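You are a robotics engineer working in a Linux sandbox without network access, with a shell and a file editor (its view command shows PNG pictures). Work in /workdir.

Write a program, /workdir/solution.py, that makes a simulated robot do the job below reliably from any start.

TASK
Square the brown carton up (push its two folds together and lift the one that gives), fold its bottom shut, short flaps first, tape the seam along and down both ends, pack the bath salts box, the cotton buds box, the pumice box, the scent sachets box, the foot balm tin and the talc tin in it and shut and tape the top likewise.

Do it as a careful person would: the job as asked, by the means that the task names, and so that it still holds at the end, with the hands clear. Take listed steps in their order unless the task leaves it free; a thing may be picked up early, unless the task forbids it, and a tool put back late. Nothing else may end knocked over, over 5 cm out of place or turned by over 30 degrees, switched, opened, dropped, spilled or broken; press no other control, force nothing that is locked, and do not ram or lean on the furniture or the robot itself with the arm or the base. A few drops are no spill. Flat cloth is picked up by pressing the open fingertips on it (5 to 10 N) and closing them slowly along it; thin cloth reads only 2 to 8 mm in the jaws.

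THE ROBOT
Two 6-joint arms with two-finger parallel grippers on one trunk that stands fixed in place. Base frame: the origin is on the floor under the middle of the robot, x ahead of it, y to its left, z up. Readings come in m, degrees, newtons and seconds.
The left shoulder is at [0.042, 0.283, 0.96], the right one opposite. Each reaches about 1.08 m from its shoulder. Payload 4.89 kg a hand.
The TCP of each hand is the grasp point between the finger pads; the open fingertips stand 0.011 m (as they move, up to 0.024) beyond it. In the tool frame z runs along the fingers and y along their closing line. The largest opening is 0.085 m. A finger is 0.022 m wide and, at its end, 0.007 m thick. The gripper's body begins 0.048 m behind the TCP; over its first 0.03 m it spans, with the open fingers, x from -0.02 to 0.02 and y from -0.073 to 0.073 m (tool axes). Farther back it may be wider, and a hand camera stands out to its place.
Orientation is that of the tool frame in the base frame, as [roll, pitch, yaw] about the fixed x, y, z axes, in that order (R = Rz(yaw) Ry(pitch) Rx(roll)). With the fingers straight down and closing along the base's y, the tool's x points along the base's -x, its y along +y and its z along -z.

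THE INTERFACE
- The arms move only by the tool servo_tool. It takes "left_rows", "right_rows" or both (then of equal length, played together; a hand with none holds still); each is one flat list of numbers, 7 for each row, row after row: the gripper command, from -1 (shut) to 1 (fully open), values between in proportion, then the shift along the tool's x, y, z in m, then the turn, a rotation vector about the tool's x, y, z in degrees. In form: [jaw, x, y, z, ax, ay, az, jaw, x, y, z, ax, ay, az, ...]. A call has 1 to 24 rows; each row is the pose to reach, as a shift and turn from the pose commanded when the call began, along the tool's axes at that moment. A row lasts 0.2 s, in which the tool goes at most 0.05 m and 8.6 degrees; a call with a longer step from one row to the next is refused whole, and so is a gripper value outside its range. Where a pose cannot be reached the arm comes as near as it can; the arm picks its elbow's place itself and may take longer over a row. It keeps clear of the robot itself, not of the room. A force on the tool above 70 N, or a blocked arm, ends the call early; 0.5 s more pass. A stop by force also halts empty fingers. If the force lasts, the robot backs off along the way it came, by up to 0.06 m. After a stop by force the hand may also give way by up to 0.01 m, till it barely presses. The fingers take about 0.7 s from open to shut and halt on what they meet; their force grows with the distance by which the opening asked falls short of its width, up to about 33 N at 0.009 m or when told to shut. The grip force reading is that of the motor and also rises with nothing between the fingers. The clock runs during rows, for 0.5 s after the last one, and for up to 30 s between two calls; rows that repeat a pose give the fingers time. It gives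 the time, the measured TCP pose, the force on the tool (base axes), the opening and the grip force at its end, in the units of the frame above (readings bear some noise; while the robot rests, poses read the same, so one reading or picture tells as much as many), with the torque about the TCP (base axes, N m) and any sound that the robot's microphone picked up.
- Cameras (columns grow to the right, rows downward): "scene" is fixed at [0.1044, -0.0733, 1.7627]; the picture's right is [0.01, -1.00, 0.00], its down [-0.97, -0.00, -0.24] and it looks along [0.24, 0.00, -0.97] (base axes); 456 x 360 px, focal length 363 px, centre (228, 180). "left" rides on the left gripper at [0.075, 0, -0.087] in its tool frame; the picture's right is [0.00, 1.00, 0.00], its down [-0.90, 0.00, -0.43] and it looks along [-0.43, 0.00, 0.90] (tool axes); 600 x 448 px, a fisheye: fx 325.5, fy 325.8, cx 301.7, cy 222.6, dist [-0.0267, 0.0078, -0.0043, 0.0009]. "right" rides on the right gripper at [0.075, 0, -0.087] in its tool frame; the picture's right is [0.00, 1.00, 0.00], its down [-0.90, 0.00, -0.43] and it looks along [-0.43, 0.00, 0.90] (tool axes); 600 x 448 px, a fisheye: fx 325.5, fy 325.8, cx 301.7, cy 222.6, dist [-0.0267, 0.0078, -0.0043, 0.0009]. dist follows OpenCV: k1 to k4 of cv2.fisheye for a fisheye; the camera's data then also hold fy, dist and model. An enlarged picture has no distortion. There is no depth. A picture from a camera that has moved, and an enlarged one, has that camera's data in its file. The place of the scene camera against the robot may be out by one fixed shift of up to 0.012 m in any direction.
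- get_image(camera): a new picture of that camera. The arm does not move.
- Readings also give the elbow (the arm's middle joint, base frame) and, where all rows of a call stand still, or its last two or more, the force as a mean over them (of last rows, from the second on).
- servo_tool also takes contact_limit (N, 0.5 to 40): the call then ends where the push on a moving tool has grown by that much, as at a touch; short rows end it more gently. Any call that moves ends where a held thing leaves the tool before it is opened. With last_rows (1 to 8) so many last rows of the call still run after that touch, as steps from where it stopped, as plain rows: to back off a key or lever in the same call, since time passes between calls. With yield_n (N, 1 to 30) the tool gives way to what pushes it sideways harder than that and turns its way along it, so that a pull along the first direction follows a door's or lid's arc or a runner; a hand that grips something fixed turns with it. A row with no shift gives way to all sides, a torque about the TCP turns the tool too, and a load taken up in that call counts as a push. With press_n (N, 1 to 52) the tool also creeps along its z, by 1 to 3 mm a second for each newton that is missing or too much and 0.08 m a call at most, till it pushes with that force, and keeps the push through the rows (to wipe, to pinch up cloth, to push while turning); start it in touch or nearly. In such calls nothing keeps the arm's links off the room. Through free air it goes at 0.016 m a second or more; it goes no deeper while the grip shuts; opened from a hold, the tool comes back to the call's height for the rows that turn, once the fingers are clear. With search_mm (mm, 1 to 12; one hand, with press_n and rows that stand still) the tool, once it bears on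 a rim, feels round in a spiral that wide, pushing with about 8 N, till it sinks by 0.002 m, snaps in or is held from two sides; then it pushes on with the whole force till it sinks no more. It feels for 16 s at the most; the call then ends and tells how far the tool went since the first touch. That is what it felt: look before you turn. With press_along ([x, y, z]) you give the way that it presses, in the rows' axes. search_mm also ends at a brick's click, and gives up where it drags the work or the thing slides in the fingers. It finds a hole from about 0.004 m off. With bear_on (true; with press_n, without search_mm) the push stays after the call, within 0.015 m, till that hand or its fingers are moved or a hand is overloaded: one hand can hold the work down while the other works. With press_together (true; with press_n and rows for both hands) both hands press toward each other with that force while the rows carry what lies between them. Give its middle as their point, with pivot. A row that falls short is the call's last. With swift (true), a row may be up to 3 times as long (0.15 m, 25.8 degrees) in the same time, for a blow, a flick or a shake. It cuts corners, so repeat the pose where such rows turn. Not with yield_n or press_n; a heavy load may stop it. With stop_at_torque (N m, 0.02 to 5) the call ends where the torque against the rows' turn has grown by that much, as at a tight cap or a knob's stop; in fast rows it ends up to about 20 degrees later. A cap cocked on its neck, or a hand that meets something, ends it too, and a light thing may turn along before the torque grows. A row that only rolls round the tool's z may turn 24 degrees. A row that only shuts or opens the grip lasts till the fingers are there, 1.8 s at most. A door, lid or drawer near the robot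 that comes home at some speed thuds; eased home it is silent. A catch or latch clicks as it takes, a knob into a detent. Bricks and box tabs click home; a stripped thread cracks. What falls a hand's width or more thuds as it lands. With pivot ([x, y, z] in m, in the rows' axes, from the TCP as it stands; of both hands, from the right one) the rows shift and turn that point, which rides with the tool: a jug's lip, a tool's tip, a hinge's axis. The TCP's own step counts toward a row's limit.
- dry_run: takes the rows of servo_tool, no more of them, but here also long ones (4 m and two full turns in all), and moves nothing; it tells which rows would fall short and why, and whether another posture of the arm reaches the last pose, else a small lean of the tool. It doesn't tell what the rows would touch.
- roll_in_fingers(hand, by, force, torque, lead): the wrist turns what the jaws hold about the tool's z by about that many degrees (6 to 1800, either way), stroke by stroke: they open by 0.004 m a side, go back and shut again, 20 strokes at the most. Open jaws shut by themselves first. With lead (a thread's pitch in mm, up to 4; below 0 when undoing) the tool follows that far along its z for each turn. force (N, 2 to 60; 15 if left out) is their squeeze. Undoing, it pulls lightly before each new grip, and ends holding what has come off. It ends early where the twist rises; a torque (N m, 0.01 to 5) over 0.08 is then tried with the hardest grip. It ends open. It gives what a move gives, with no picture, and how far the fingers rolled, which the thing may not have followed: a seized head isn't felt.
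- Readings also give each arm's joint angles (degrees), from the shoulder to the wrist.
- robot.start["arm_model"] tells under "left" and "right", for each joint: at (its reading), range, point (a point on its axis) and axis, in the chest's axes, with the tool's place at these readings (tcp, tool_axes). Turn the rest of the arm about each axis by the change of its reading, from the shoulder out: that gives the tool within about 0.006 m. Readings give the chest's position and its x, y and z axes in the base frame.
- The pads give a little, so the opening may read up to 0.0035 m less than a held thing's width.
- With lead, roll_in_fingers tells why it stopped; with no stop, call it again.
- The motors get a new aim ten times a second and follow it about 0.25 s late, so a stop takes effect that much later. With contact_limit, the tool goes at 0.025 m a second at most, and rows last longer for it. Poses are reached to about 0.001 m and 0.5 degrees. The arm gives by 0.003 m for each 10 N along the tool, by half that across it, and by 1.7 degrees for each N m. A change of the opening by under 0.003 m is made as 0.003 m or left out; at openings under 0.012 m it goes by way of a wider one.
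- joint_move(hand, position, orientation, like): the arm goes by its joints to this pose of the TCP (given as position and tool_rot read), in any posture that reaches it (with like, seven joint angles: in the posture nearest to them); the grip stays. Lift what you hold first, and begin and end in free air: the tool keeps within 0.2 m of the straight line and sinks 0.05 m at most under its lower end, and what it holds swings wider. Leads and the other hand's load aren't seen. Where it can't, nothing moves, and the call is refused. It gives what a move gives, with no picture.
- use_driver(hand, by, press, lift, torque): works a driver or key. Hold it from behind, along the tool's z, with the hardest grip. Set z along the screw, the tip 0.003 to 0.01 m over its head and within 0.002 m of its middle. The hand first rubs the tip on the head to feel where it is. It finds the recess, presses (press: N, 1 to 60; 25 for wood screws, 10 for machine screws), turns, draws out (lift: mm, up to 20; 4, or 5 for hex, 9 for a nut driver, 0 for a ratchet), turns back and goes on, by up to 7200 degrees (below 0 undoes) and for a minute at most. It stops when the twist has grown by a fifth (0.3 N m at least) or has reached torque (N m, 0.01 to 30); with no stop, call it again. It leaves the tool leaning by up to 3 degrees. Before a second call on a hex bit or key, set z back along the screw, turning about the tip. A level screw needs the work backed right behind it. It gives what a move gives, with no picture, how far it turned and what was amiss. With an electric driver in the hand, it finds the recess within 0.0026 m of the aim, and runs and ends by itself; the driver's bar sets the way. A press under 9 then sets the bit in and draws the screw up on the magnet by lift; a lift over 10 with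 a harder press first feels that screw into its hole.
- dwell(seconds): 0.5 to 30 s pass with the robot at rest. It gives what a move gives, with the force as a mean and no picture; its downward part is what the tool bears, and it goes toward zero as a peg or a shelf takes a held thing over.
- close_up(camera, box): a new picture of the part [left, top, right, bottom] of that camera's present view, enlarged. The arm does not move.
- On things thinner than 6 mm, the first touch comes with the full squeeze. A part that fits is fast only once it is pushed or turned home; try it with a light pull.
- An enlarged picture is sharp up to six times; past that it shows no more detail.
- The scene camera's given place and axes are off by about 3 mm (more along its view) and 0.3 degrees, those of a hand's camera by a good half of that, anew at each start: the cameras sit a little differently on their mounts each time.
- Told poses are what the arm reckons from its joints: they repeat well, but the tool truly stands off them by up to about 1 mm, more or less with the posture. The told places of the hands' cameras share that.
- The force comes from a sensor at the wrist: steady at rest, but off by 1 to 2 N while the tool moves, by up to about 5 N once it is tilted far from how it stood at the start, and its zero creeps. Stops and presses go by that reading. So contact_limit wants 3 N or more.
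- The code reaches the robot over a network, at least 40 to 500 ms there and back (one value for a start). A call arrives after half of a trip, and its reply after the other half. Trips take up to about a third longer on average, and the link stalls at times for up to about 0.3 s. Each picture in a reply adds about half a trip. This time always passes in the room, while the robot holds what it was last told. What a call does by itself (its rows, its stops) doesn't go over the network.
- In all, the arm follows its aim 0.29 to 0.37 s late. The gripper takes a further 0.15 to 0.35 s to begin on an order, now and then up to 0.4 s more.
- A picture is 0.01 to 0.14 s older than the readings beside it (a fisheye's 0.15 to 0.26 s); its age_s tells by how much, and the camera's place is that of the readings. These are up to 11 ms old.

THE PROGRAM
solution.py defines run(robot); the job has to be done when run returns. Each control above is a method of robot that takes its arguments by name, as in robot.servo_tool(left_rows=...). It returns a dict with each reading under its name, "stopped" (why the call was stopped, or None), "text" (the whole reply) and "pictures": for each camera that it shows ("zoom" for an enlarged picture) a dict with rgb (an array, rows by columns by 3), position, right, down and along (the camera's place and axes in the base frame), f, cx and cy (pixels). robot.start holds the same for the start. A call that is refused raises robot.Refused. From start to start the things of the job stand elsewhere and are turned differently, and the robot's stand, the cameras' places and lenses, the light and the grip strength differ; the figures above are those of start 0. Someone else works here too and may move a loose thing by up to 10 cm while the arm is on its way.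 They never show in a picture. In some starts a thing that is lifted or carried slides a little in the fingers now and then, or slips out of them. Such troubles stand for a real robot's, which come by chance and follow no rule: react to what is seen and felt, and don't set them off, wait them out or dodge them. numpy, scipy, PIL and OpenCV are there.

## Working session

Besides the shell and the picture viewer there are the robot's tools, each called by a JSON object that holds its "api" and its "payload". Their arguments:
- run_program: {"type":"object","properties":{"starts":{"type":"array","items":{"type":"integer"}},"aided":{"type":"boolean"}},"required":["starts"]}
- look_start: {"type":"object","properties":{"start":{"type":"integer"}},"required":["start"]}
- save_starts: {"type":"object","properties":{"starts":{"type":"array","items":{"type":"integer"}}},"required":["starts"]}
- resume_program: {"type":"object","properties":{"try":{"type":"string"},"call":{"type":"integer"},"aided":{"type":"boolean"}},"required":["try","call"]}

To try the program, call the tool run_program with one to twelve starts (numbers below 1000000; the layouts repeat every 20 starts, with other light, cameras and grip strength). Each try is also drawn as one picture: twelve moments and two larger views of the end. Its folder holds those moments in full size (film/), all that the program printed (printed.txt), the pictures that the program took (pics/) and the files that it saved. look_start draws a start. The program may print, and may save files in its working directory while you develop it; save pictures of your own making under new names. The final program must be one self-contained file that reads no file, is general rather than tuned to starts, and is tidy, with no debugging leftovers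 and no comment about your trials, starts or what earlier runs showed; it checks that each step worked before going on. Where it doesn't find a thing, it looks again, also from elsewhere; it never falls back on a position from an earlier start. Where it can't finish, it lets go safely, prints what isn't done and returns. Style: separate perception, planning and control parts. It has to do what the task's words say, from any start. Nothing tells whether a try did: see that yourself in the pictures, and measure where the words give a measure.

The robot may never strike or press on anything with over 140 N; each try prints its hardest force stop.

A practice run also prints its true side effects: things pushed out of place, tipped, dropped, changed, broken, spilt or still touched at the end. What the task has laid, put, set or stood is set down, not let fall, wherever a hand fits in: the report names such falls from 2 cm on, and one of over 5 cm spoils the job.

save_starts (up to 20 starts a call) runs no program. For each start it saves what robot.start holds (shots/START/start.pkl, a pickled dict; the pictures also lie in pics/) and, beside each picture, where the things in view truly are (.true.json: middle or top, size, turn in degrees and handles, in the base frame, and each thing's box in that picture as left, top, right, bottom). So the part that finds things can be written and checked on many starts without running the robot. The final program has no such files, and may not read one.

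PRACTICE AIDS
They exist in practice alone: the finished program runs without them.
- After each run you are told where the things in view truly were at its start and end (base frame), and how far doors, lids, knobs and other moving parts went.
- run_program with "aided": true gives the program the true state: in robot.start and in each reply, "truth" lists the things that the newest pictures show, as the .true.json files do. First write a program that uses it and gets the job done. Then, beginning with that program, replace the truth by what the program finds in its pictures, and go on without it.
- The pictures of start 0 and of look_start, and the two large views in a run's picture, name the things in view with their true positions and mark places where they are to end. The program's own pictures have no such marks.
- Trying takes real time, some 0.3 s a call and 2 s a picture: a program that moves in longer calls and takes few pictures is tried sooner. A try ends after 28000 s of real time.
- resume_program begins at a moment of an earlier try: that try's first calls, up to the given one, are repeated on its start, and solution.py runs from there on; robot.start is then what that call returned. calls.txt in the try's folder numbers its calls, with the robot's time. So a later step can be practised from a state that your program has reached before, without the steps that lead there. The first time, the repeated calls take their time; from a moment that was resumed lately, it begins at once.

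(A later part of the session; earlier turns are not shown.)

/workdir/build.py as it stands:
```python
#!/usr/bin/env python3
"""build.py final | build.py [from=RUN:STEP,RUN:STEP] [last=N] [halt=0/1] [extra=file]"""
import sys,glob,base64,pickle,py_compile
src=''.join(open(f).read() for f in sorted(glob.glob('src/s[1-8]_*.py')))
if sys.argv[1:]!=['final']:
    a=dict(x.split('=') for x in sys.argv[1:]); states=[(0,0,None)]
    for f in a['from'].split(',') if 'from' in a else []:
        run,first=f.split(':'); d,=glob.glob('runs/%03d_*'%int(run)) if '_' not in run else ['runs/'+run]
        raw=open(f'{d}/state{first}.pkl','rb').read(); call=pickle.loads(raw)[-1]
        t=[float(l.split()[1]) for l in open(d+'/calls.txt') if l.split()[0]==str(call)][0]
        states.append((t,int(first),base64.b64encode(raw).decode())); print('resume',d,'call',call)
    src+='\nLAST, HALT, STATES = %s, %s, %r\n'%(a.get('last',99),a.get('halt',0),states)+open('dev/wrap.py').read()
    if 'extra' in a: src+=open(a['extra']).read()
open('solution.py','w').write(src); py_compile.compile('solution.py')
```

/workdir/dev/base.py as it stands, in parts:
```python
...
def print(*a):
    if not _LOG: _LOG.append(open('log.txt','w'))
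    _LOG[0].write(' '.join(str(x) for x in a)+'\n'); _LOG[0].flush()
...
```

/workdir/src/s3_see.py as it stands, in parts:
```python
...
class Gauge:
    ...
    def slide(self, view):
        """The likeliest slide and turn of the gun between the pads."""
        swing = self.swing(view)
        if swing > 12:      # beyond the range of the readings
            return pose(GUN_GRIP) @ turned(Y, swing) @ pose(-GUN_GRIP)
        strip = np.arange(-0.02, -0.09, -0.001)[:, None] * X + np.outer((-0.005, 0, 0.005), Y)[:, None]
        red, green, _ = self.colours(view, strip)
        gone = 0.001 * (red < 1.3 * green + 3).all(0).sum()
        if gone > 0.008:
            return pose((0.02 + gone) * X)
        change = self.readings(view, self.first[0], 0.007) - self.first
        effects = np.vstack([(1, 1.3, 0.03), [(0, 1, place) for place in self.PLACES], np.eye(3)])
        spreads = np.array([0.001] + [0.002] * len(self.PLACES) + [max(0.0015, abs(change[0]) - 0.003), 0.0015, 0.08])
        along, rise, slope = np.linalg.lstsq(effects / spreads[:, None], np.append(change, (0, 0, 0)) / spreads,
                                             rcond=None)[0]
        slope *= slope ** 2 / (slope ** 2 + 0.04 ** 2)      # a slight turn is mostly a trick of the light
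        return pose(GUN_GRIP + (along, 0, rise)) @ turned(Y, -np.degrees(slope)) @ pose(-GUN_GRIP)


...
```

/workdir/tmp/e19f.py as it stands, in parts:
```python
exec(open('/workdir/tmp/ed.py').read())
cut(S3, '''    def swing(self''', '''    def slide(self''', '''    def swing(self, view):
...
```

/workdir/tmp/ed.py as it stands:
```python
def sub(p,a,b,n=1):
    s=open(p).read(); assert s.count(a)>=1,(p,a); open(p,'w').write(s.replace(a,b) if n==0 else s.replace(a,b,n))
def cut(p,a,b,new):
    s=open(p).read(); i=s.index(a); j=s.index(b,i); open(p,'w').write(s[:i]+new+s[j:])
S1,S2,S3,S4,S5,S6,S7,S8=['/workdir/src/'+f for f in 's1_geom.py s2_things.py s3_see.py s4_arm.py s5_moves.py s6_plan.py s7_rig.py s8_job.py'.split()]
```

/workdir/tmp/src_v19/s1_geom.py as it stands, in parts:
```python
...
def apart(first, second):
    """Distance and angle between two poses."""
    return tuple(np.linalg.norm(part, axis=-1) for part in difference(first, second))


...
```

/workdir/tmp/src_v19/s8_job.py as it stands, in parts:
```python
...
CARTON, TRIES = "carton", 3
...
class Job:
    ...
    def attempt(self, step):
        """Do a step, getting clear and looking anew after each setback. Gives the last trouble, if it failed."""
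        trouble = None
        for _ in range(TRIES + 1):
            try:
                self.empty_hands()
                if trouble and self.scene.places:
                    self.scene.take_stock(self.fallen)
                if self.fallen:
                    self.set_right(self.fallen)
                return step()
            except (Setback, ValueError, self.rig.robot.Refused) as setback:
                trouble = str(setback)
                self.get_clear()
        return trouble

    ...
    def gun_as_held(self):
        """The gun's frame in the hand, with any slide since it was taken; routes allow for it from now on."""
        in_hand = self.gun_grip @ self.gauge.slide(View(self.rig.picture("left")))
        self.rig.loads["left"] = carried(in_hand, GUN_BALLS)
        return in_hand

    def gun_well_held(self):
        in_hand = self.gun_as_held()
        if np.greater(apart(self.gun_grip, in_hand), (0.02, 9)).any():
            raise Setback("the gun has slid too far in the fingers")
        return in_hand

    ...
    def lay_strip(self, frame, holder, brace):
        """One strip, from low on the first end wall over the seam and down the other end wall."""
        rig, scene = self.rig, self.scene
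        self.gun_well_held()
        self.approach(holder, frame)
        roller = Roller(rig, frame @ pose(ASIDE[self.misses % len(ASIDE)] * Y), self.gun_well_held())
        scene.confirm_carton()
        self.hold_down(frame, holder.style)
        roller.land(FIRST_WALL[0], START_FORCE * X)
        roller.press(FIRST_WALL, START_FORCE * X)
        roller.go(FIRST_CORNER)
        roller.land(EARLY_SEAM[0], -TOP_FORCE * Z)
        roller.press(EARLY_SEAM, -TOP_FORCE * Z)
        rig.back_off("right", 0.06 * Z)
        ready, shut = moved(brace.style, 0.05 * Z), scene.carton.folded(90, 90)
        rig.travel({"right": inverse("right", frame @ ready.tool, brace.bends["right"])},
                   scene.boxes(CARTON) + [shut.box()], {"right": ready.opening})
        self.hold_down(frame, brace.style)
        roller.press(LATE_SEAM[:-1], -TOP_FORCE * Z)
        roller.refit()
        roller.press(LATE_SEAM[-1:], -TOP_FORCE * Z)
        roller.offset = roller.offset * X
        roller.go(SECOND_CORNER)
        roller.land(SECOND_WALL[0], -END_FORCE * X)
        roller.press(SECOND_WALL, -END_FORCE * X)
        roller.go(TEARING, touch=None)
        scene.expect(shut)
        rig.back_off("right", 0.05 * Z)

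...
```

```bash
cd /workdir && grep -n "^from\|^import" src/s1_geom.py; python3 tmp/g20.py '*' > tmp/g_old.txt; cat > tmp/e20.py <<'EOF'
exec(open('/workdir/tmp/ed.py').read())
cut(S3, '''        along, rise, slope = np.linalg.lstsq(''', '''        slope *= slope''', '''        spreads[1:-3] += np.maximum(np.abs(change[1:] - np.median(change[1:])) - 0.005, 0)     # a stray width
        along, rise, slope = np.linalg.lstsq(effects / spreads[:, None], np.append(change, (0, 0, 0)) / spreads,
                                             rcond=None)[0]
''')
EOF
python3 tmp/e20.py; python3 tmp/g20.py '*' > tmp/g_new.txt; python3 - <<'EOF'
import numpy as np
A=open('tmp/g_old.txt').read().splitlines(); B=open('tmp/g_new.txt').read().splitlines()
a=np.array([float(l.split()[-1]) for l in A]); b=np.array([float(l.split()[-1]) for l in B])
print(len(a), (abs(a)>5).sum(), (abs(b)>5).sum())
for l,x,y in zip(A,a,b):
    if abs(x-y)>1.5 or 7<abs(y)<40: print(l,'->',y)
EOF
```

```text
6:import re
7:from collections import namedtuple
8:from contextlib import suppress
9:from copy import copy
10:from functools import lru_cache
11:from itertools import compress, groupby, product
13:import cv2
14:import numpy as np
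15:from scipy.spatial.transform import Rotation
518 51 44
071_start110/pics/439_left.png   21.8 [20.8 20.8 20.7 19.9] du -0.6 dw -1.0 -> -6.2
071_start114/pics/431_left.png   25.6 [20.6 20.4 20.2 19.2] du -0.2 dw 9.5 -> 9.5
074_start124/pics/122_left.png   25.9 [22.3 24.8 25.1 24.8] du 1.2 dw -11.3 -> -11.9
074_start124/pics/124_left.png   25.9 [22.3 24.8 25.2 24.8] du 1.2 dw -11.4 -> -11.9
074_start124/pics/175_left.png   26.0 [23.7 24.2 24.7 24.8] du 0.9 dw -10.0 -> -10.0
074_start126/pics/124_left.png   21.9 [20.6 20.8 21.3 21.3] du 0.1 dw -10.5 -> -7.7
074_start126/pics/126_left.png   21.9 [20.6 20.8 21.2 21.3] du 0.1 dw -10.5 -> -7.7
074_start126/pics/176_left.png   22.0 [21.  21.1 21.1 21.1] du -0.1 dw -10.0 -> -10.4
074_start126/pics/419_left.png   22.1 [20.9 20.9 21.5 21.5] du 0.1 dw -11.8 -> -8.3
074_start126/pics/421_left.png   22.2 [20.9 20.9 21.5 21.5] du 0.1 dw -11.8 -> -8.3
074_start126/pics/468_left.png   22.0 [21.  21.  21.1 21. ] du -0.2 dw -9.8 -> -9.2
074_start127/pics/509_left.png   19.8 [19.9 20.2 20.3 20.5] du -0.7 dw -8.4 -> -8.4
074_start127/pics/511_left.png   19.8 [19.9 20.2 20.3 20.5] du -0.7 dw -8.4 -> -8.4
077_start133/pics/138_left.png   23.8 [21.1 20.9 20.6 19.6] du -0.3 dw 7.4 -> 7.4
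077_start133/pics/140_left.png   23.8 [21.1 20.9 20.6 19.6] du -0.3 dw 7.3 -> 7.3
077_start149/pics/196_left.png   23.7 [22.4 22.6 23.  23.1] du 0.8 dw -8.6 -> -8.2
087_start142/pics/186_left.png   22.4 [20.5 19.9 19.4 19.3] du -1.5 dw 9.5 -> 9.5
087_start142/pics/485_left.png   23.2 [20.3 20.2 21.1 15.3] du -2.3 dw 21.4 -> 2.7
087_start142/pics/486_left.png   23.1 [20.3 20.2 21.2 15.4] du -2.2 dw 20.8 -> 2.4
087_start142/pics/515_left.png   24.2 [20.6 20.4 20.7 15.4] du -2.2 dw 22.0 -> 3.9
087_start142/pics/516_left.png   24.3 [20.6 20.4 20.5 15.4] du -2.2 dw 22.4 -> 4.7
087_start142/pics/545_left.png   24.3 [20.6 20.5 21.1 15.5] du -2.2 dw 21.1 -> 2.4
087_start142/pics/546_left.png   24.2 [20.6 20.5 21.2 15.5] du -2.2 dw 20.5 -> 1.7
087_start142/pics/575_left.png   25.3 [20.7 20.4 21.  15.4] du -2.0 dw 23.4 -> 4.9
087_start142/pics/576_left.png   25.3 [20.7 20.4 20.9 15.5] du -2.0 dw 23.3 -> 5.1
087_start146/pics/140_left.png   23.3 [21.3 21.3 21.3 19.6] du -0.6 dw 2.7 -> 0.8
087_start147/pics/164_left.png   21.4 [19.7 19.3 18.4 19.3] du -9.6 dw 11.2 -> 11.2
087_start147/pics/169_left.png   18.9 [19.6 19.5 19.3 19.3] du -12.4 dw 10.0 -> 10.0
087_start147/pics/171_left.png   18.9 [19.6 19.5 19.3 19.3] du -12.4 dw 10.1 -> 10.1
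087_start147/pics/190_left.png   18.1 [19.2 18.8 18.6 18.2] du -14.1 dw 16.4 -> 16.4
087_start147/pics/240_left.png   27.0 [18.8 18.8 18.1 20.1] du -0.9 dw 7.6 -> 7.6
087_start147/pics/603_left.png   28.5 [17.6 17.9 18.6 18.5] du -1.1 dw 8.9 -> 8.9
087_start147/pics/703_left.png   27.1 [17.8 17.9 17.  18.7] du -1.2 dw 11.5 -> 11.5
087_start154/pics/120_left.png   23.1 [19.9 19.8 20.2 20.3] du 0.1 dw -3.0 -> -0.6
087_start154/pics/125_left.png   22.5 [20.1 20.2 20.2 20.2] du -0.2 dw -4.0 -> -1.0
087_start154/pics/127_left.png   22.5 [20.1 20.2 20.2 20.2] du -0.1 dw -4.0 -> -1.0
087_start154/pics/179_left.png   22.7 [20.2 20.1 20.2 19.9] du -0.2 dw -2.6 -> -0.6
087_start154/pics/391_left.png   22.3 [19.8 19.7 19.3 14.9] du -1.8 dw 12.6 -> -0.5
```

```bash
cd /workdir && cat > tmp/e20b.py <<'EOF'
exec(open('/workdir/tmp/ed.py').read())
sub(S8, '''    def gun_well_held(self):
        in_hand = self.gun_as_held()
        if np.greater(apart(self.gun_grip, in_hand), (0.02, 9)).any():''', '''    def gun_within(self, slide, turn):
        """The same, provided that it has slid and turned no farther than that."""
        in_hand = self.gun_as_held()
        if np.greater(apart(self.gun_grip, in_hand), (slide, turn)).any():''')
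sub(S8, "        self.gun_well_held()\n", "        self.gun_within(0.025, 12)\n")
sub(S8, "self.gun_well_held())", "self.gun_within(0.02, 9))")
sub(S8, '''        trouble = None
        for _ in range(TRIES + 1):''', '''        trouble = None
        for _ in range(2 * TRIES):''')
EOF
python3 tmp/e20b.py; python3 tmp/g20.py 087_start147; python3 tmp/g20.py 087_start155; python3 tmp/ends2.py 087 | tail -14; cat tmp/seq.py | head -20; python3 tmp/seq.py 087 | cut -c1-600
```

```text
087_start147/pics/160_left.png F 30.8 [21.4 21.9 22.  22. ] du 0.0 dw 0.0
087_start147/pics/164_left.png   21.4 [19.7 19.3 18.4 19.3] du -9.6 dw 11.2
087_start147/pics/169_left.png   18.9 [19.6 19.5 19.3 19.3] du -12.4 dw 10.0
087_start147/pics/171_left.png   18.9 [19.6 19.5 19.3 19.3] du -12.4 dw 10.1
087_start147/pics/190_left.png   18.1 [19.2 18.8 18.6 18.2] du -14.1 dw 16.4
087_start147/pics/237_left.png F 29.9 [21.5 22.2 22.1 22.1] du 0.0 dw 0.0
087_start147/pics/240_left.png   27.0 [18.8 18.8 18.1 20.1] du -0.9 dw 7.6
087_start147/pics/244_left.png   25.7 [18.9 18.4 21.1 21.4] du -0.7 dw -2.2
087_start147/pics/246_left.png   25.7 [18.8 18.4 21.1 21.3] du -0.7 dw -1.9
087_start147/pics/297_left.png   25.3 [21.9 21.9 21.9 19.6] du -1.5 dw -1.7
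087_start147/pics/326_left.png F 30.0 [21.4 22.  22.  21.9] du 0.0 dw 0.0
087_start147/pics/329_left.png   26.9 [18.9 18.9 18.3 20. ] du -1.0 dw 6.1
087_start147/pics/333_left.png   26.2 [20.  17.9 20.8 21.3] du -0.9 dw -2.1
087_start147/pics/335_left.png   26.2 [20.  17.9 20.7 21.3] du -0.9 dw -2.0
087_start147/pics/376_left.png   30.1 [22.7 22.8 22.9 23.1] du 0.1 dw -1.0
087_start147/pics/600_left.png F 32.0 [21.4 21.9 22.1 22. ] du 0.0 dw 0.0
087_start147/pics/603_left.png   28.5 [17.6 17.9 18.6 18.5] du -1.1 dw 8.9
087_start147/pics/608_left.png   28.0 [18.8 20.2 20.  20.7] du -0.9 dw -1.4
087_start147/pics/610_left.png   27.9 [18.8 20.1 19.8 20.7] du -0.9 dw -1.2
087_start147/pics/656_left.png   29.2 [22.  21.9 21.9 21.9] du -0.8 dw -1.2
087_start147/pics/700_left.png F 30.4 [21.3 21.5 22.1 22.1] du 0.0 dw 0.0
087_start147/pics/703_left.png   27.1 [17.8 17.9 17.  18.7] du -1.2 dw 11.5
087_start155/pics/178_left.png F 23.7 [21.1 21.1 21.1 21.1] du -0.0 dw -0.0
087_start155/pics/182_left.png   23.9 [20.9 21.1 19.3 20.1] du -0.4 dw 3.0
087_start155/pics/186_left.png   21.6 [19.6 20.2 20.8 20.5] du -0.4 dw -1.3
087_start155/pics/188_left.png   21.6 [19.6 20.2 20.8 20.5] du -0.4 dw -1.3
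087_start155/pics/238_left.png   21.3 [21.  20.9 20.9 20.7] du -0.7 dw -1.0
087_start155/pics/466_left.png F 23.6 [21.2 21.2 21.3 21.3] du -0.0 dw -0.0
087_start155/pics/469_left.png   23.7 [29.6 28.2 25.7 20.5] du 0.0 dw -71.4
087_start155/pics/470_left.png   23.6 [29.5 27.7 25.3 20.7] du 0.0 dw -71.7
087_start155/pics/504_left.png F 22.9 [20.9 20.9 20.9 20.9] du -0.0 dw -0.0
087_start155/pics/507_left.png   22.4 [26.7 28.6 25.9 20.6] du 0.0 dw -72.8
087_start155/pics/508_left.png   22.6 [27.7 27.9 25.7 20.8] du 0.0 dw -72.8
087_start155/pics/540_left.png F 22.7 [21.1 21.1 21.1 21.2] du -0.0 dw -0.0
087_start155/pics/544_left.png   22.8 [20.9 21.  19.1 20.1] du -0.5 dw 3.5
087_start155/pics/548_left.png   20.5 [19.8 20.9 21.  20.6] du -0.4 dw -1.3
087_start155/pics/550_left.png   20.4 [19.8 20.9 21.  20.6] du -0.4 dw -1.4
087_start155/pics/600_left.png   20.1 [20.8 20.8 20.7 20.6] du -0.8 dw -1.2
import sys,glob
for d in sum([sorted(glob.glob('runs/%s*'%a)) for a in sys.argv[1:]],[]):
    fs=sorted(glob.glob(d+'/pics/*.png')); s='';p=-5
    for f in fs:
        n,c=f.split('/')[-1][:-4].split('_'); n=int(n)
        s+=(' %d'%n if n-p>1 else '')+c[0].upper(); p=n
    print(d[5:],s)
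087_start142  0LRS 3S 5LR 9LR 13LR 26LR 31S 42LR 49SLR 65LR 72SLR 81LR 87SLR 105LR 110L 112L 114L 119L 122L 127LSLR 186L 196LR 201LR 204LR 207L 210L 214L 218L 221L 226LSLR 273L 283LR 287LR 290L 292L 297SLR 307LR 311SLR 322LR 326L 333SLR 345L 353SLR 366L 374SLR 385L 392SLR 403L 410SLR 421L 427SLR 440SLR 447LR 453SLR 469LR 474L 476L 478L 482L 485LL 494LR 497LR 500LR 504L 506L 508L 512L 515LL 524LR 527LR 530LR 533L 536L 538L 542L 545LL 554LR 557LR 560LR 563L 565L 568L 572L 575LL
087_start143  0LRS 4S 6LR 10LR 14R 16R 19LR 33LR 47LR 55S 65LR 71SLR 84LR 90SLR 98LR 103SLR 118LR 123L 125L 127L 132L 135L 140LSLR 190L 200LR 203LR 206L 208L 213SLR 224LR 230SLR 241LR 246R 254SLR 267R 273SLR 285L 293SLR 305L 312SLR 323L 331SLR 343L 350SLR 364SLR 371LR 377SLR 392LR 396L 398L 402SLR 414LR 418L 422L 425L 429LSLR 479L 489LR 492LR 496L 498L
087_start145  0LRS 4S 6LR 10LR 14LR 28LR 33S 44LR 49R 52R 58SLR 72LR 80SLR 88LR 93SLR 110LR 114L 117L 119R 121R 124L 128L 131L 136LSLR 182L 193LR 196LR 199L 201L 207SLR 219LR 225SLR 237LR 242R 244R 247L 254SLR 266R 273SLR 284R 292SLR 304R 311SLR 323L 331SLR 343L 350SLR 363SLR 370LR 374SLR 387LR 392L 395L 399SLR 409LR 413L 417L 420L 424LSLR 471L 481LR 484LR 487L 489L
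087_start146  0LRS 4S 6L 8R 10LR 14LR 18LR 33LR 38S 49LR 56LR 64SLR 78LR 84SLR 92LR 98SLR 115LR 119LR 123LR 127L 130L 132L 136L 140L 148LSLR 200L 210LR 213LR 216LR 219LR 223LR 227LR 230LR 233LR 237LR 240LR 244LR 247LR 250L 253L 257SLR 268LR 273SLR 285LR 290L 297SLR 308L 316SLR 328L 336SLR 347L 353SLR 365L 373SLR 384L 390SLR 402SLR 409LR 414SLR 432LR 435LR 438L 440L 443SLR 454LR 457L 461L 464L 469LSLR 517L 527LR 530LR 534LR 537L 539L
087_start147  0LRS 3S 6LR 10LR 14LR 29LR 44LR 51S 61LR 64R 67R 74SLR 89LR 98SLR 106LR 109SLR 128LR 133L 135L 141SLR 153LR 156L 160L 164L 169LSLR 190L 202LR 205LR 208LR 211L 213L 219SLR 229LR 232L 237L 240L 244LSLR 297L 307LR 310LR 313LR 316L 318L 322L 326L 329L 333LSLR 376L 385LR 390LR 393L 395L 399SLR 411LR 417SLR 428LR 432L 439SLR 450L 456SLR 467L 474SLR 486L 492SLR 504R 511SLR 523L 529SLR 543SLR 550LR 556SLR 570LR 574L 576L 582SLR 593LR 596L 600L 603L 608LSLR 656L 660LR 663LR 668LR 671L 673L 675L 677L 688L 690L 692L 694L 696L 700L 703L 712L 714L 718LR 721LR 724L 726L
087_start148  0LRS 4S 6LR 10LR 14LR 28LR 33S 44LR 51SLR 62LR 68SLR 77LR 81SLR 97LR 101L 104L 106L 111L 114L 119LSLR 170L 181LR 184LR 187L 190L 196SLR 207LR 213SLR 223LR 229R 236SLR 247R 254SLR 267L 273SLR 284R 291SLR 303L 310SLR 322L 329SLR 342SLR 349LR 353SLR 366LR 369LR 374L 376L 379L 383L 386L 392LSLR 440L 450LR 453LR 456L 458L
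087_start150  0LRS 3S 5LR 9LR 13LR 26LR 31S 42LR 50SLR 65LR 71SLR 79LR 85SLR 102LR 106L 109L 111L 115L 119L 124LSLR 176L 186LR 190LR 193L 196L 201SLR 212LR 218SLR 228LR 233L 239SLR 252L 259SLR 270L 279SLR 291L 299SLR 310L 318SLR 330L 337SLR 349SLR 356LR 361SLR 377LR 381L 383L 385L 389L 392L 397LSLR 444L 453LR 456LR 459L 461L
087_start151  0LRS 4S 6LR 10LR 14L 16L 19R 21R 24L 28L 31LR 44LR 49S 59LR 65SLR 79LR 85SLR 93LR 97SLR 112LR 117L 119L 121L 126L 129L 134LSLR 183L 193LR 196LR 199L 201L 206SLR 218LR 224SLR 236LR 242R 249SLR 262R 269SLR 281L 289SLR 300L 307SLR 318R 324SLR 335R 341SLR 355SLR 362LR 366SLR 379LR 384L 387L 389L 393L 396L 400LSLR 446L 455LR 458LR 461L 463L
087_start152  0LRS 4S 6LR 10LR 14R 16R 19LR 32LR 39S 50LR 56SLR 70LR 76SLR 84LR 89SLR 105LR 109L 112L 114R 116R 121SLR 132LR 135L 139L 143L 148LSLR 199L 210LR 213L 216L 218LR 221L 223L 226L 231L 234L 243L 246L 252SLR 263LR 269SLR 279LR 282R 289SLR 301R 308SLR 319R 327SLR 339L 346SLR 357R 363SLR 375L 381SLR 395SLR 402LR 408SLR 422LR 427L 429L 433SLR 444LR 447L 451L 454L 457LSLR 507L 516LR 519LR 522L 524L
087_start153  0LRS 4S 6LR 10L 12R 15LR 29LR 36S 47LR 54SLR 65LR 71SLR 80LR 83SLR 99LR 102L 105L 110SLR 122LR 126L 130L 133L 138LSLR 185L 196LR 199L 201R 203L 205L 211SLR 221LR 227SLR 237LR 240R 247SLR 260R 266SLR 278R 286SLR 298R 306SLR 318L 325SLR 337L 344SLR 357SLR 364LR 368SLR 381LR 386L 389L 393SLR 404LR 408L 412L 415L 420LSLR 473L 483LR 487LR 490L 493L
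087_start154  0LRS 4S 7LR 10LR 15LR 22S 33LR 37R 40R 46SLR 61LR 67SLR 76LR 82SLR 101LR 107L 109L 112L 116L 120L 125LSLR 179L 189LR 193LR 196L 199L 204SLR 214LR 220SLR 231LR 236L 242SLR 253L 261SLR 273L 281SLR 292L 299SLR 310L 318SLR 329L 335SLR 348SLR 355LR 360SLR 376LR 380L 382L 384L 388L 391L 397LSLR 441L 450LR 453LR 456L 458L
087_start155  0LRS 4S 6LR 10LR 13L 15R 17L 19R 23LR 28LR 33L 35L 38R 40R 43R 45R 48LR 51LR 55LR 59LR 72LR 77S 86LR 92LR 100SLR 110LR 114R 117R 122SLR 130LR 133R 135R 139SLR 154LR 157R 159R 163L 166L 170R 172R 174L 178L 182L 186LSLR 238L 248LR 251LR 255LR 259L 261L 267SLR 277LR 280LR 286SLR 296LR 299R 307SLR 319R 326SLR 337R 346SLR 358R 364SLR 376L 382SLR 395L 398R 401R 403R 406R 409L 415SLR 429SLR 436LR 440SLR 453LR 457L 459L 462L 466L 469LL 484LR 488LR 493LR 496L 498L 500L 504L 507LL 521LR 524LR 529LR 532L 534L 536L 540L 544L 548LSLR 600L 611LR 614LR 617L 619L
```

View /workdir/tmp/m2.png

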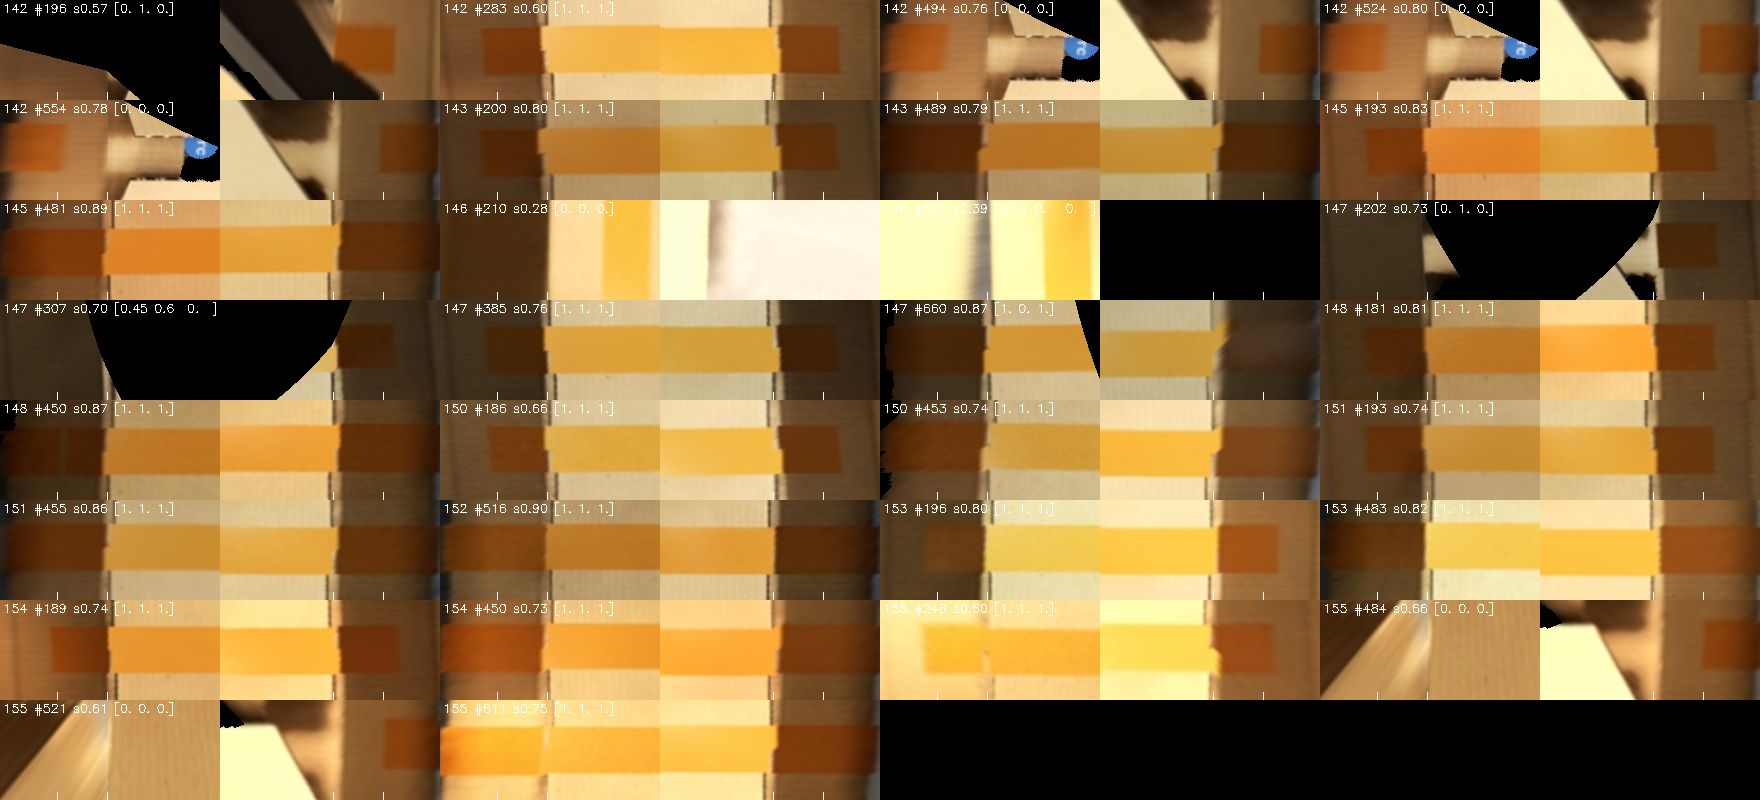

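```bash
cd /workdir && diff -rq src tmp/src_v19; cmp solution.py tmp/solution_v19_final.py && echo "solution = v19"; python3 - <<'EOF'
from PIL import Image, ImageDraw
import glob
L=[('146',n) for n in (210,211,213,214,216,217,219,220,223,224,227,228,230,231,233,234,237,238,240,241,244,245,247,248,527,528,530,531,534,535)]
m=Image.new('RGB',(1800,224*5))
for i,(s,n) in enumerate(L):
    f,=glob.glob('runs/087_start%s/pics/%03d_*.png'%(s,n)); im=Image.open(f).resize((300,224)); ImageDraw.Draw(im).text((4,4),'%s %d'%(s,n),fill=(255,255,0)); m.paste(im,((i%6)*300,(i//6)*224))
m.save('tmp/m.png')
EOF
```

```text
Files src/s3_see.py and tmp/src_v19/s3_see.py differ
Files src/s8_job.py and tmp/src_v19/s8_job.py differ
solution = v19
```

View /workdir/tmp/m.png

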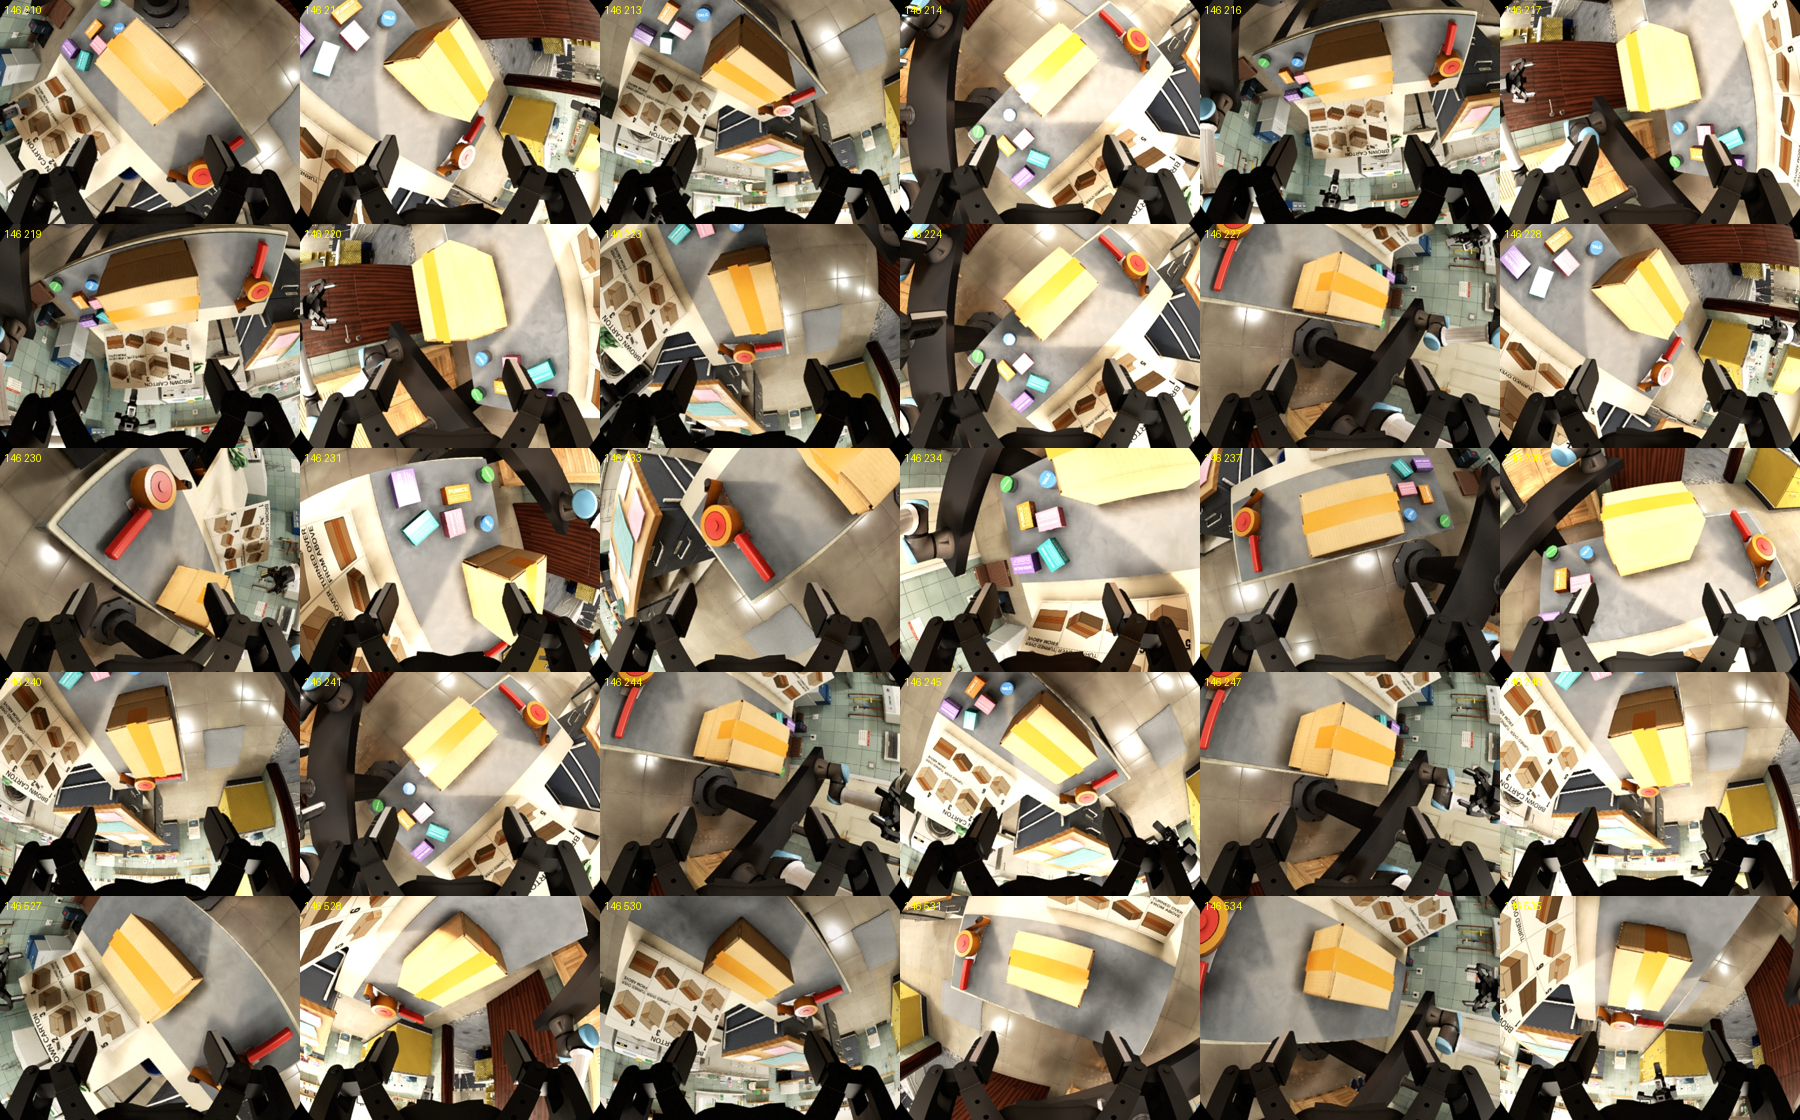

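```bash
cd /workdir && python3 - <<'EOF'
from PIL import Image, ImageDraw
import glob
L=[('142',n) for n in (186,196,197,201,202,204)]+[('147',n) for n in (160,190,202,203,297,307,308,310,311,390,391,660)]
m=Image.new('RGB',(1800,224*3))
for i,(s,n) in enumerate(L):
    f,=glob.glob('runs/087_start%s/pics/%03d_*.png'%(s,n)); im=Image.open(f).resize((300,224)); ImageDraw.Draw(im).text((4,4),'%s %d'%(s,n),fill=(255,255,0)); m.paste(im,((i%6)*300,(i//6)*224))
m.save('tmp/m.png')
EOF
sed -n 72,150p src/s3_see.py; sed -n 152,203p src/s7_rig.py
```

```text
    def likeness(self, colour):
        """An image of how much each pixel is of a colour, from 0 to 1; gloss may turn it white."""
        if colour not in self.cache:
            if colour.hue is None:
                value = 1.6 - self.rgb.mean(-1) / 140
            else:
                toward_hue = np.float32(turned(Z, colour.hue)[:2, :2])
                along, off = np.moveaxis((chroma(self.rgb) - self.tint) @ toward_hue, -1, 0)
                value = (along - np.abs(off) * colour.strict) / colour.depth
            if colour.glossy:
                white = np.clip((self.rgb.min(-1) - self.grey - 25) / max(215 - self.grey, 40), 0, 1)
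                value = np.maximum(value, 0) + white
            self.cache[colour] = np.float32(np.clip(value, 0, 1))
        return self.cache[colour]

    def edges(self, points, colour, reach):
        """Seek the thing's edge across the outline of a model, given as points round each face.

        Gives which points were used, their normals in metres for each pixel, and the gaps (NaN: no edge).
        """
        pixels = self.project(points)
        normals = unit(np.gradient(pixels, axis=2)[..., ::-1] * (1, -1) + 1e-9).reshape(-1, 2)
        pixels, mask = pixels.reshape(-1, 2), np.float32(self.cover(points.reshape(len(points), -1, 3)))
        sides = sample(mask, pixels - 2.5 * normals) - sample(mask, pixels + 2.5 * normals)
        image = self.likeness(colour)
        used = np.flatnonzero((np.abs(np.nan_to_num(sides)) > 0.9) & np.isfinite(sample(image, pixels)))
        if not len(used):
            return used, np.zeros((0, 2)), np.zeros(0)
        normals = normals[used] * np.sign(sides[used])[:, None]
        scale = np.linalg.norm(points.reshape(-1, 3)[used] - self.origin, axis=-1)[:, None] / self.focal[0]
        shares = np.linspace(-1, 1, 41)
        places = pixels[used, None] + (shares * reach / scale)[..., None] * normals[:, None]
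        width = (np.maximum(1.5, reach / scale / 20) * normals)[:, None]
        drops = np.max([np.nan_to_num(sample(each, places - width) - sample(each, places + width))
                        for each in (image, self.likeness(colour._replace(glossy=False)))], 0)
        best = np.argmax(drops * (1 - 0.4 * np.abs(shares)), -1)
        strong = drops[np.arange(len(used)), best] > 0.2
        return used, normals * scale, np.where(strong, shares[best] * reach, np.nan)


def chroma(rgb):
    return rgb @ CHROMA / (rgb.sum(-1, keepdims=True) + 12)


def sample(image, pixels):
    """An image's values at some places; NaN outside of it."""
    places = np.float32(pixels).reshape(-1, pixels.shape[-2], 2)
    values = cv2.remap(image, places, None, cv2.INTER_LINEAR, borderValue=(np.nan,) * 3)
    return values.reshape(pixels.shape[:-1] + image.shape[2:])


def grid(half, step):
    """Points on a level rectangle round the origin."""
    xs, ys = np.meshgrid(*(np.arange(-reach, reach + 1e-6, step) for reach in half), indexing="ij")
    return np.stack([xs, ys, 0 * xs], -1)


def fit(views, faces_at, values, colour, reaches):
    """Move a model onto the edges in some pictures. Its values are x, y and any number of angles."""
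    values = np.array(values, float)
    steps = np.diag([0.001, 0.001] + [0.5] * (len(values) - 2))
    for reach in reaches:
        points = outline(faces_at(values))
        nudged = np.array([outline(faces_at(values + step)).reshape(-1, 3) for step in steps])
        lengths = np.linalg.norm(np.gradient(points, axis=2), axis=-1).ravel()
        parts = []
        for view in views:
            used, normals, gaps = view.edges(points, colour, reach)
            motion = view.project(nudged[:, used]) - view.project(points.reshape(-1, 3)[used])
            parts.append(np.column_stack([lengths[used], gaps, (motion * normals).sum(-1).T]))
        parts = np.concatenate(parts)
        in_view, parts = parts[:, 0].sum(), parts[np.isfinite(parts[:, 1])]
        weights, gaps, slopes = parts[:, 0], parts[:, 1], parts[:, 2:]
        change, left = np.zeros(len(values)), 0 * gaps
        for _ in range(4):
            weighted = slopes * (weights / (1 + (4 * left / reach) ** 2))[:, None]
            change = np.linalg.solve(weighted.T @ slopes + 2e-9 * np.eye(len(values)), weighted.T @ gaps)
            left = gaps - slopes @ change
        values += change @ steps
class Roller:
    """Guides the roller of the held gun by feel. Places are given as along, height and slope in a stroke's frame."""

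    def __init__(self, rig, frame, in_hand):
        self.rig, self.frame, self.in_hand = rig, frame, in_hand
        self.offset = 0 * Z     # how far the faces lie from where they were thought to be
        self.free = None        # what the wrist reads just off the face

    def go(self, places, push=0 * Z, rest=0, touch=15):
        """Go through places, as far past each as the push takes."""
        rows = within(self.frame @ pose(self.offset), [rolling(self.in_hand, *place, push) for place in places])
        if self.rig.play(rows, 0.01, rest, touch):
            raise Setback("the roller catches")
        if self.pried(0.003):
            raise Setback("the gun turns in the fingers")

    def land(self, place, push):
        """Come up to a face, and draw back from it till the wrist's reading no longer changes."""
        way = unit(push)
        self.offset = self.offset - 0.006 * way
        self.go([place], rest=3)
        for _ in range(5):
            nearer, self.offset = self.rig.force("left"), self.offset - 0.003 * way
            self.go([place], rest=3)
            self.free = self.rig.force("left")
            if (self.free - nearer) @ self.frame[:3, :3] @ way < 0.8 and not self.pried():
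                break
        self.offset = self.offset + 0.006 * way

    def pried(self, by=0.0007):
        return self.rig.opening("left") > HANDLE_WIDTH + by

    def refit(self):
        """On the seam, whose height is known: take what is felt beyond that for a slide of the gun in the fingers."""
        slide = self.offset[2] - np.clip(self.offset[2], 0, 0.004)
        self.in_hand = self.in_hand @ pose(slide * X)
        self.offset = self.offset + slide * (cos(START_SLOPE) * X - Z)

    def press(self, places, push):
        """Roll along a face, setting the push right at each place."""
        way, force = unit(push), np.linalg.norm(push)
        for place in places:
            for _ in range(8):
                self.go([place], push, rest=3)
                missing = force - (self.free - self.rig.force("left")) @ self.frame[:3, :3] @ way
                if -2 < missing < 1.2 + self.pried():
                    break
                self.offset = self.offset + way * np.clip(missing * way @ gun_give(place[2]) @ way, -0.003, 0.003)
            else:
                raise Setback("the roller does not meet the carton")
```

View /workdir/tmp/m.png

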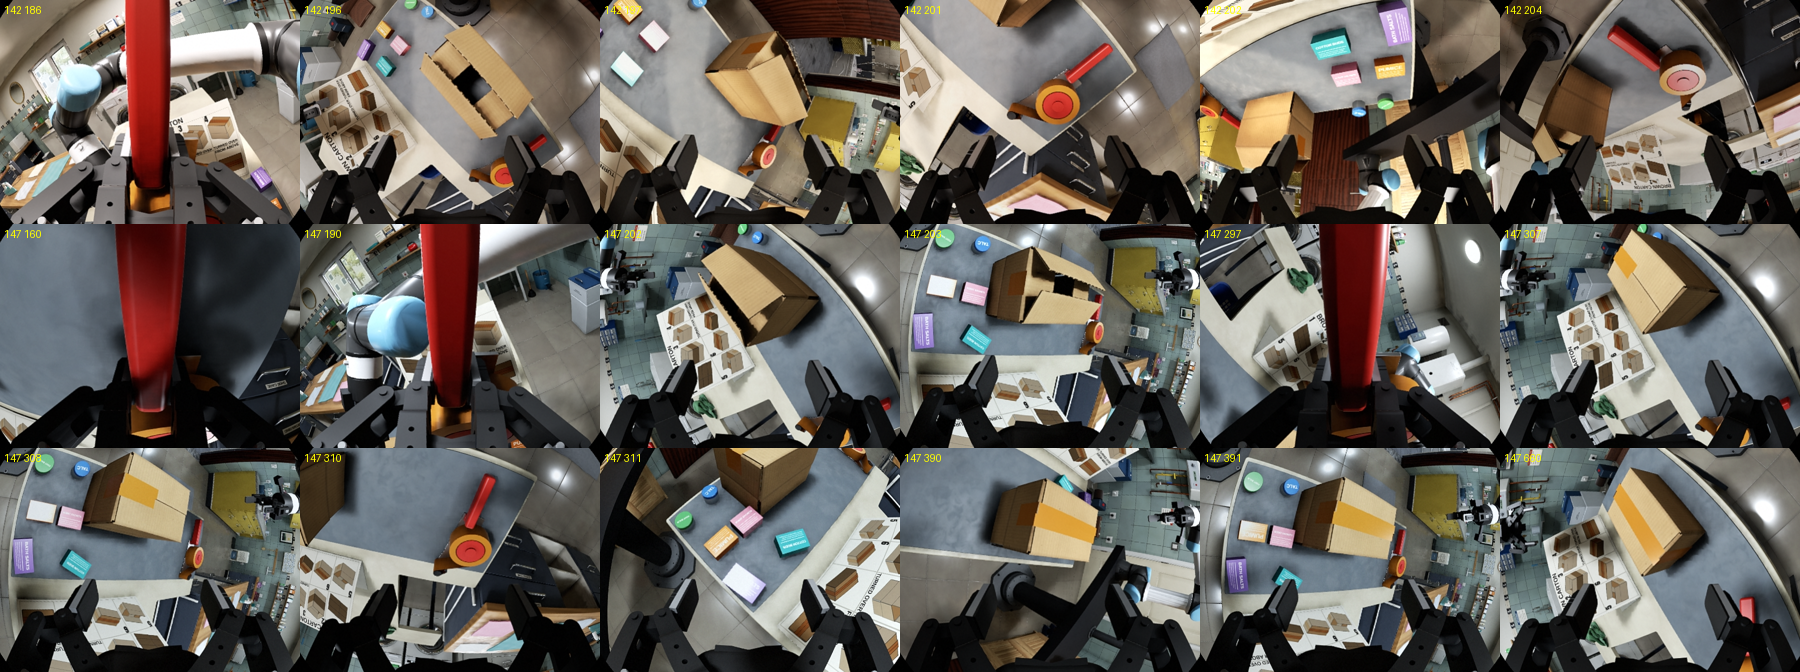

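```bash
cd /workdir && ./build.py last=5
```

```text
(no output)
```

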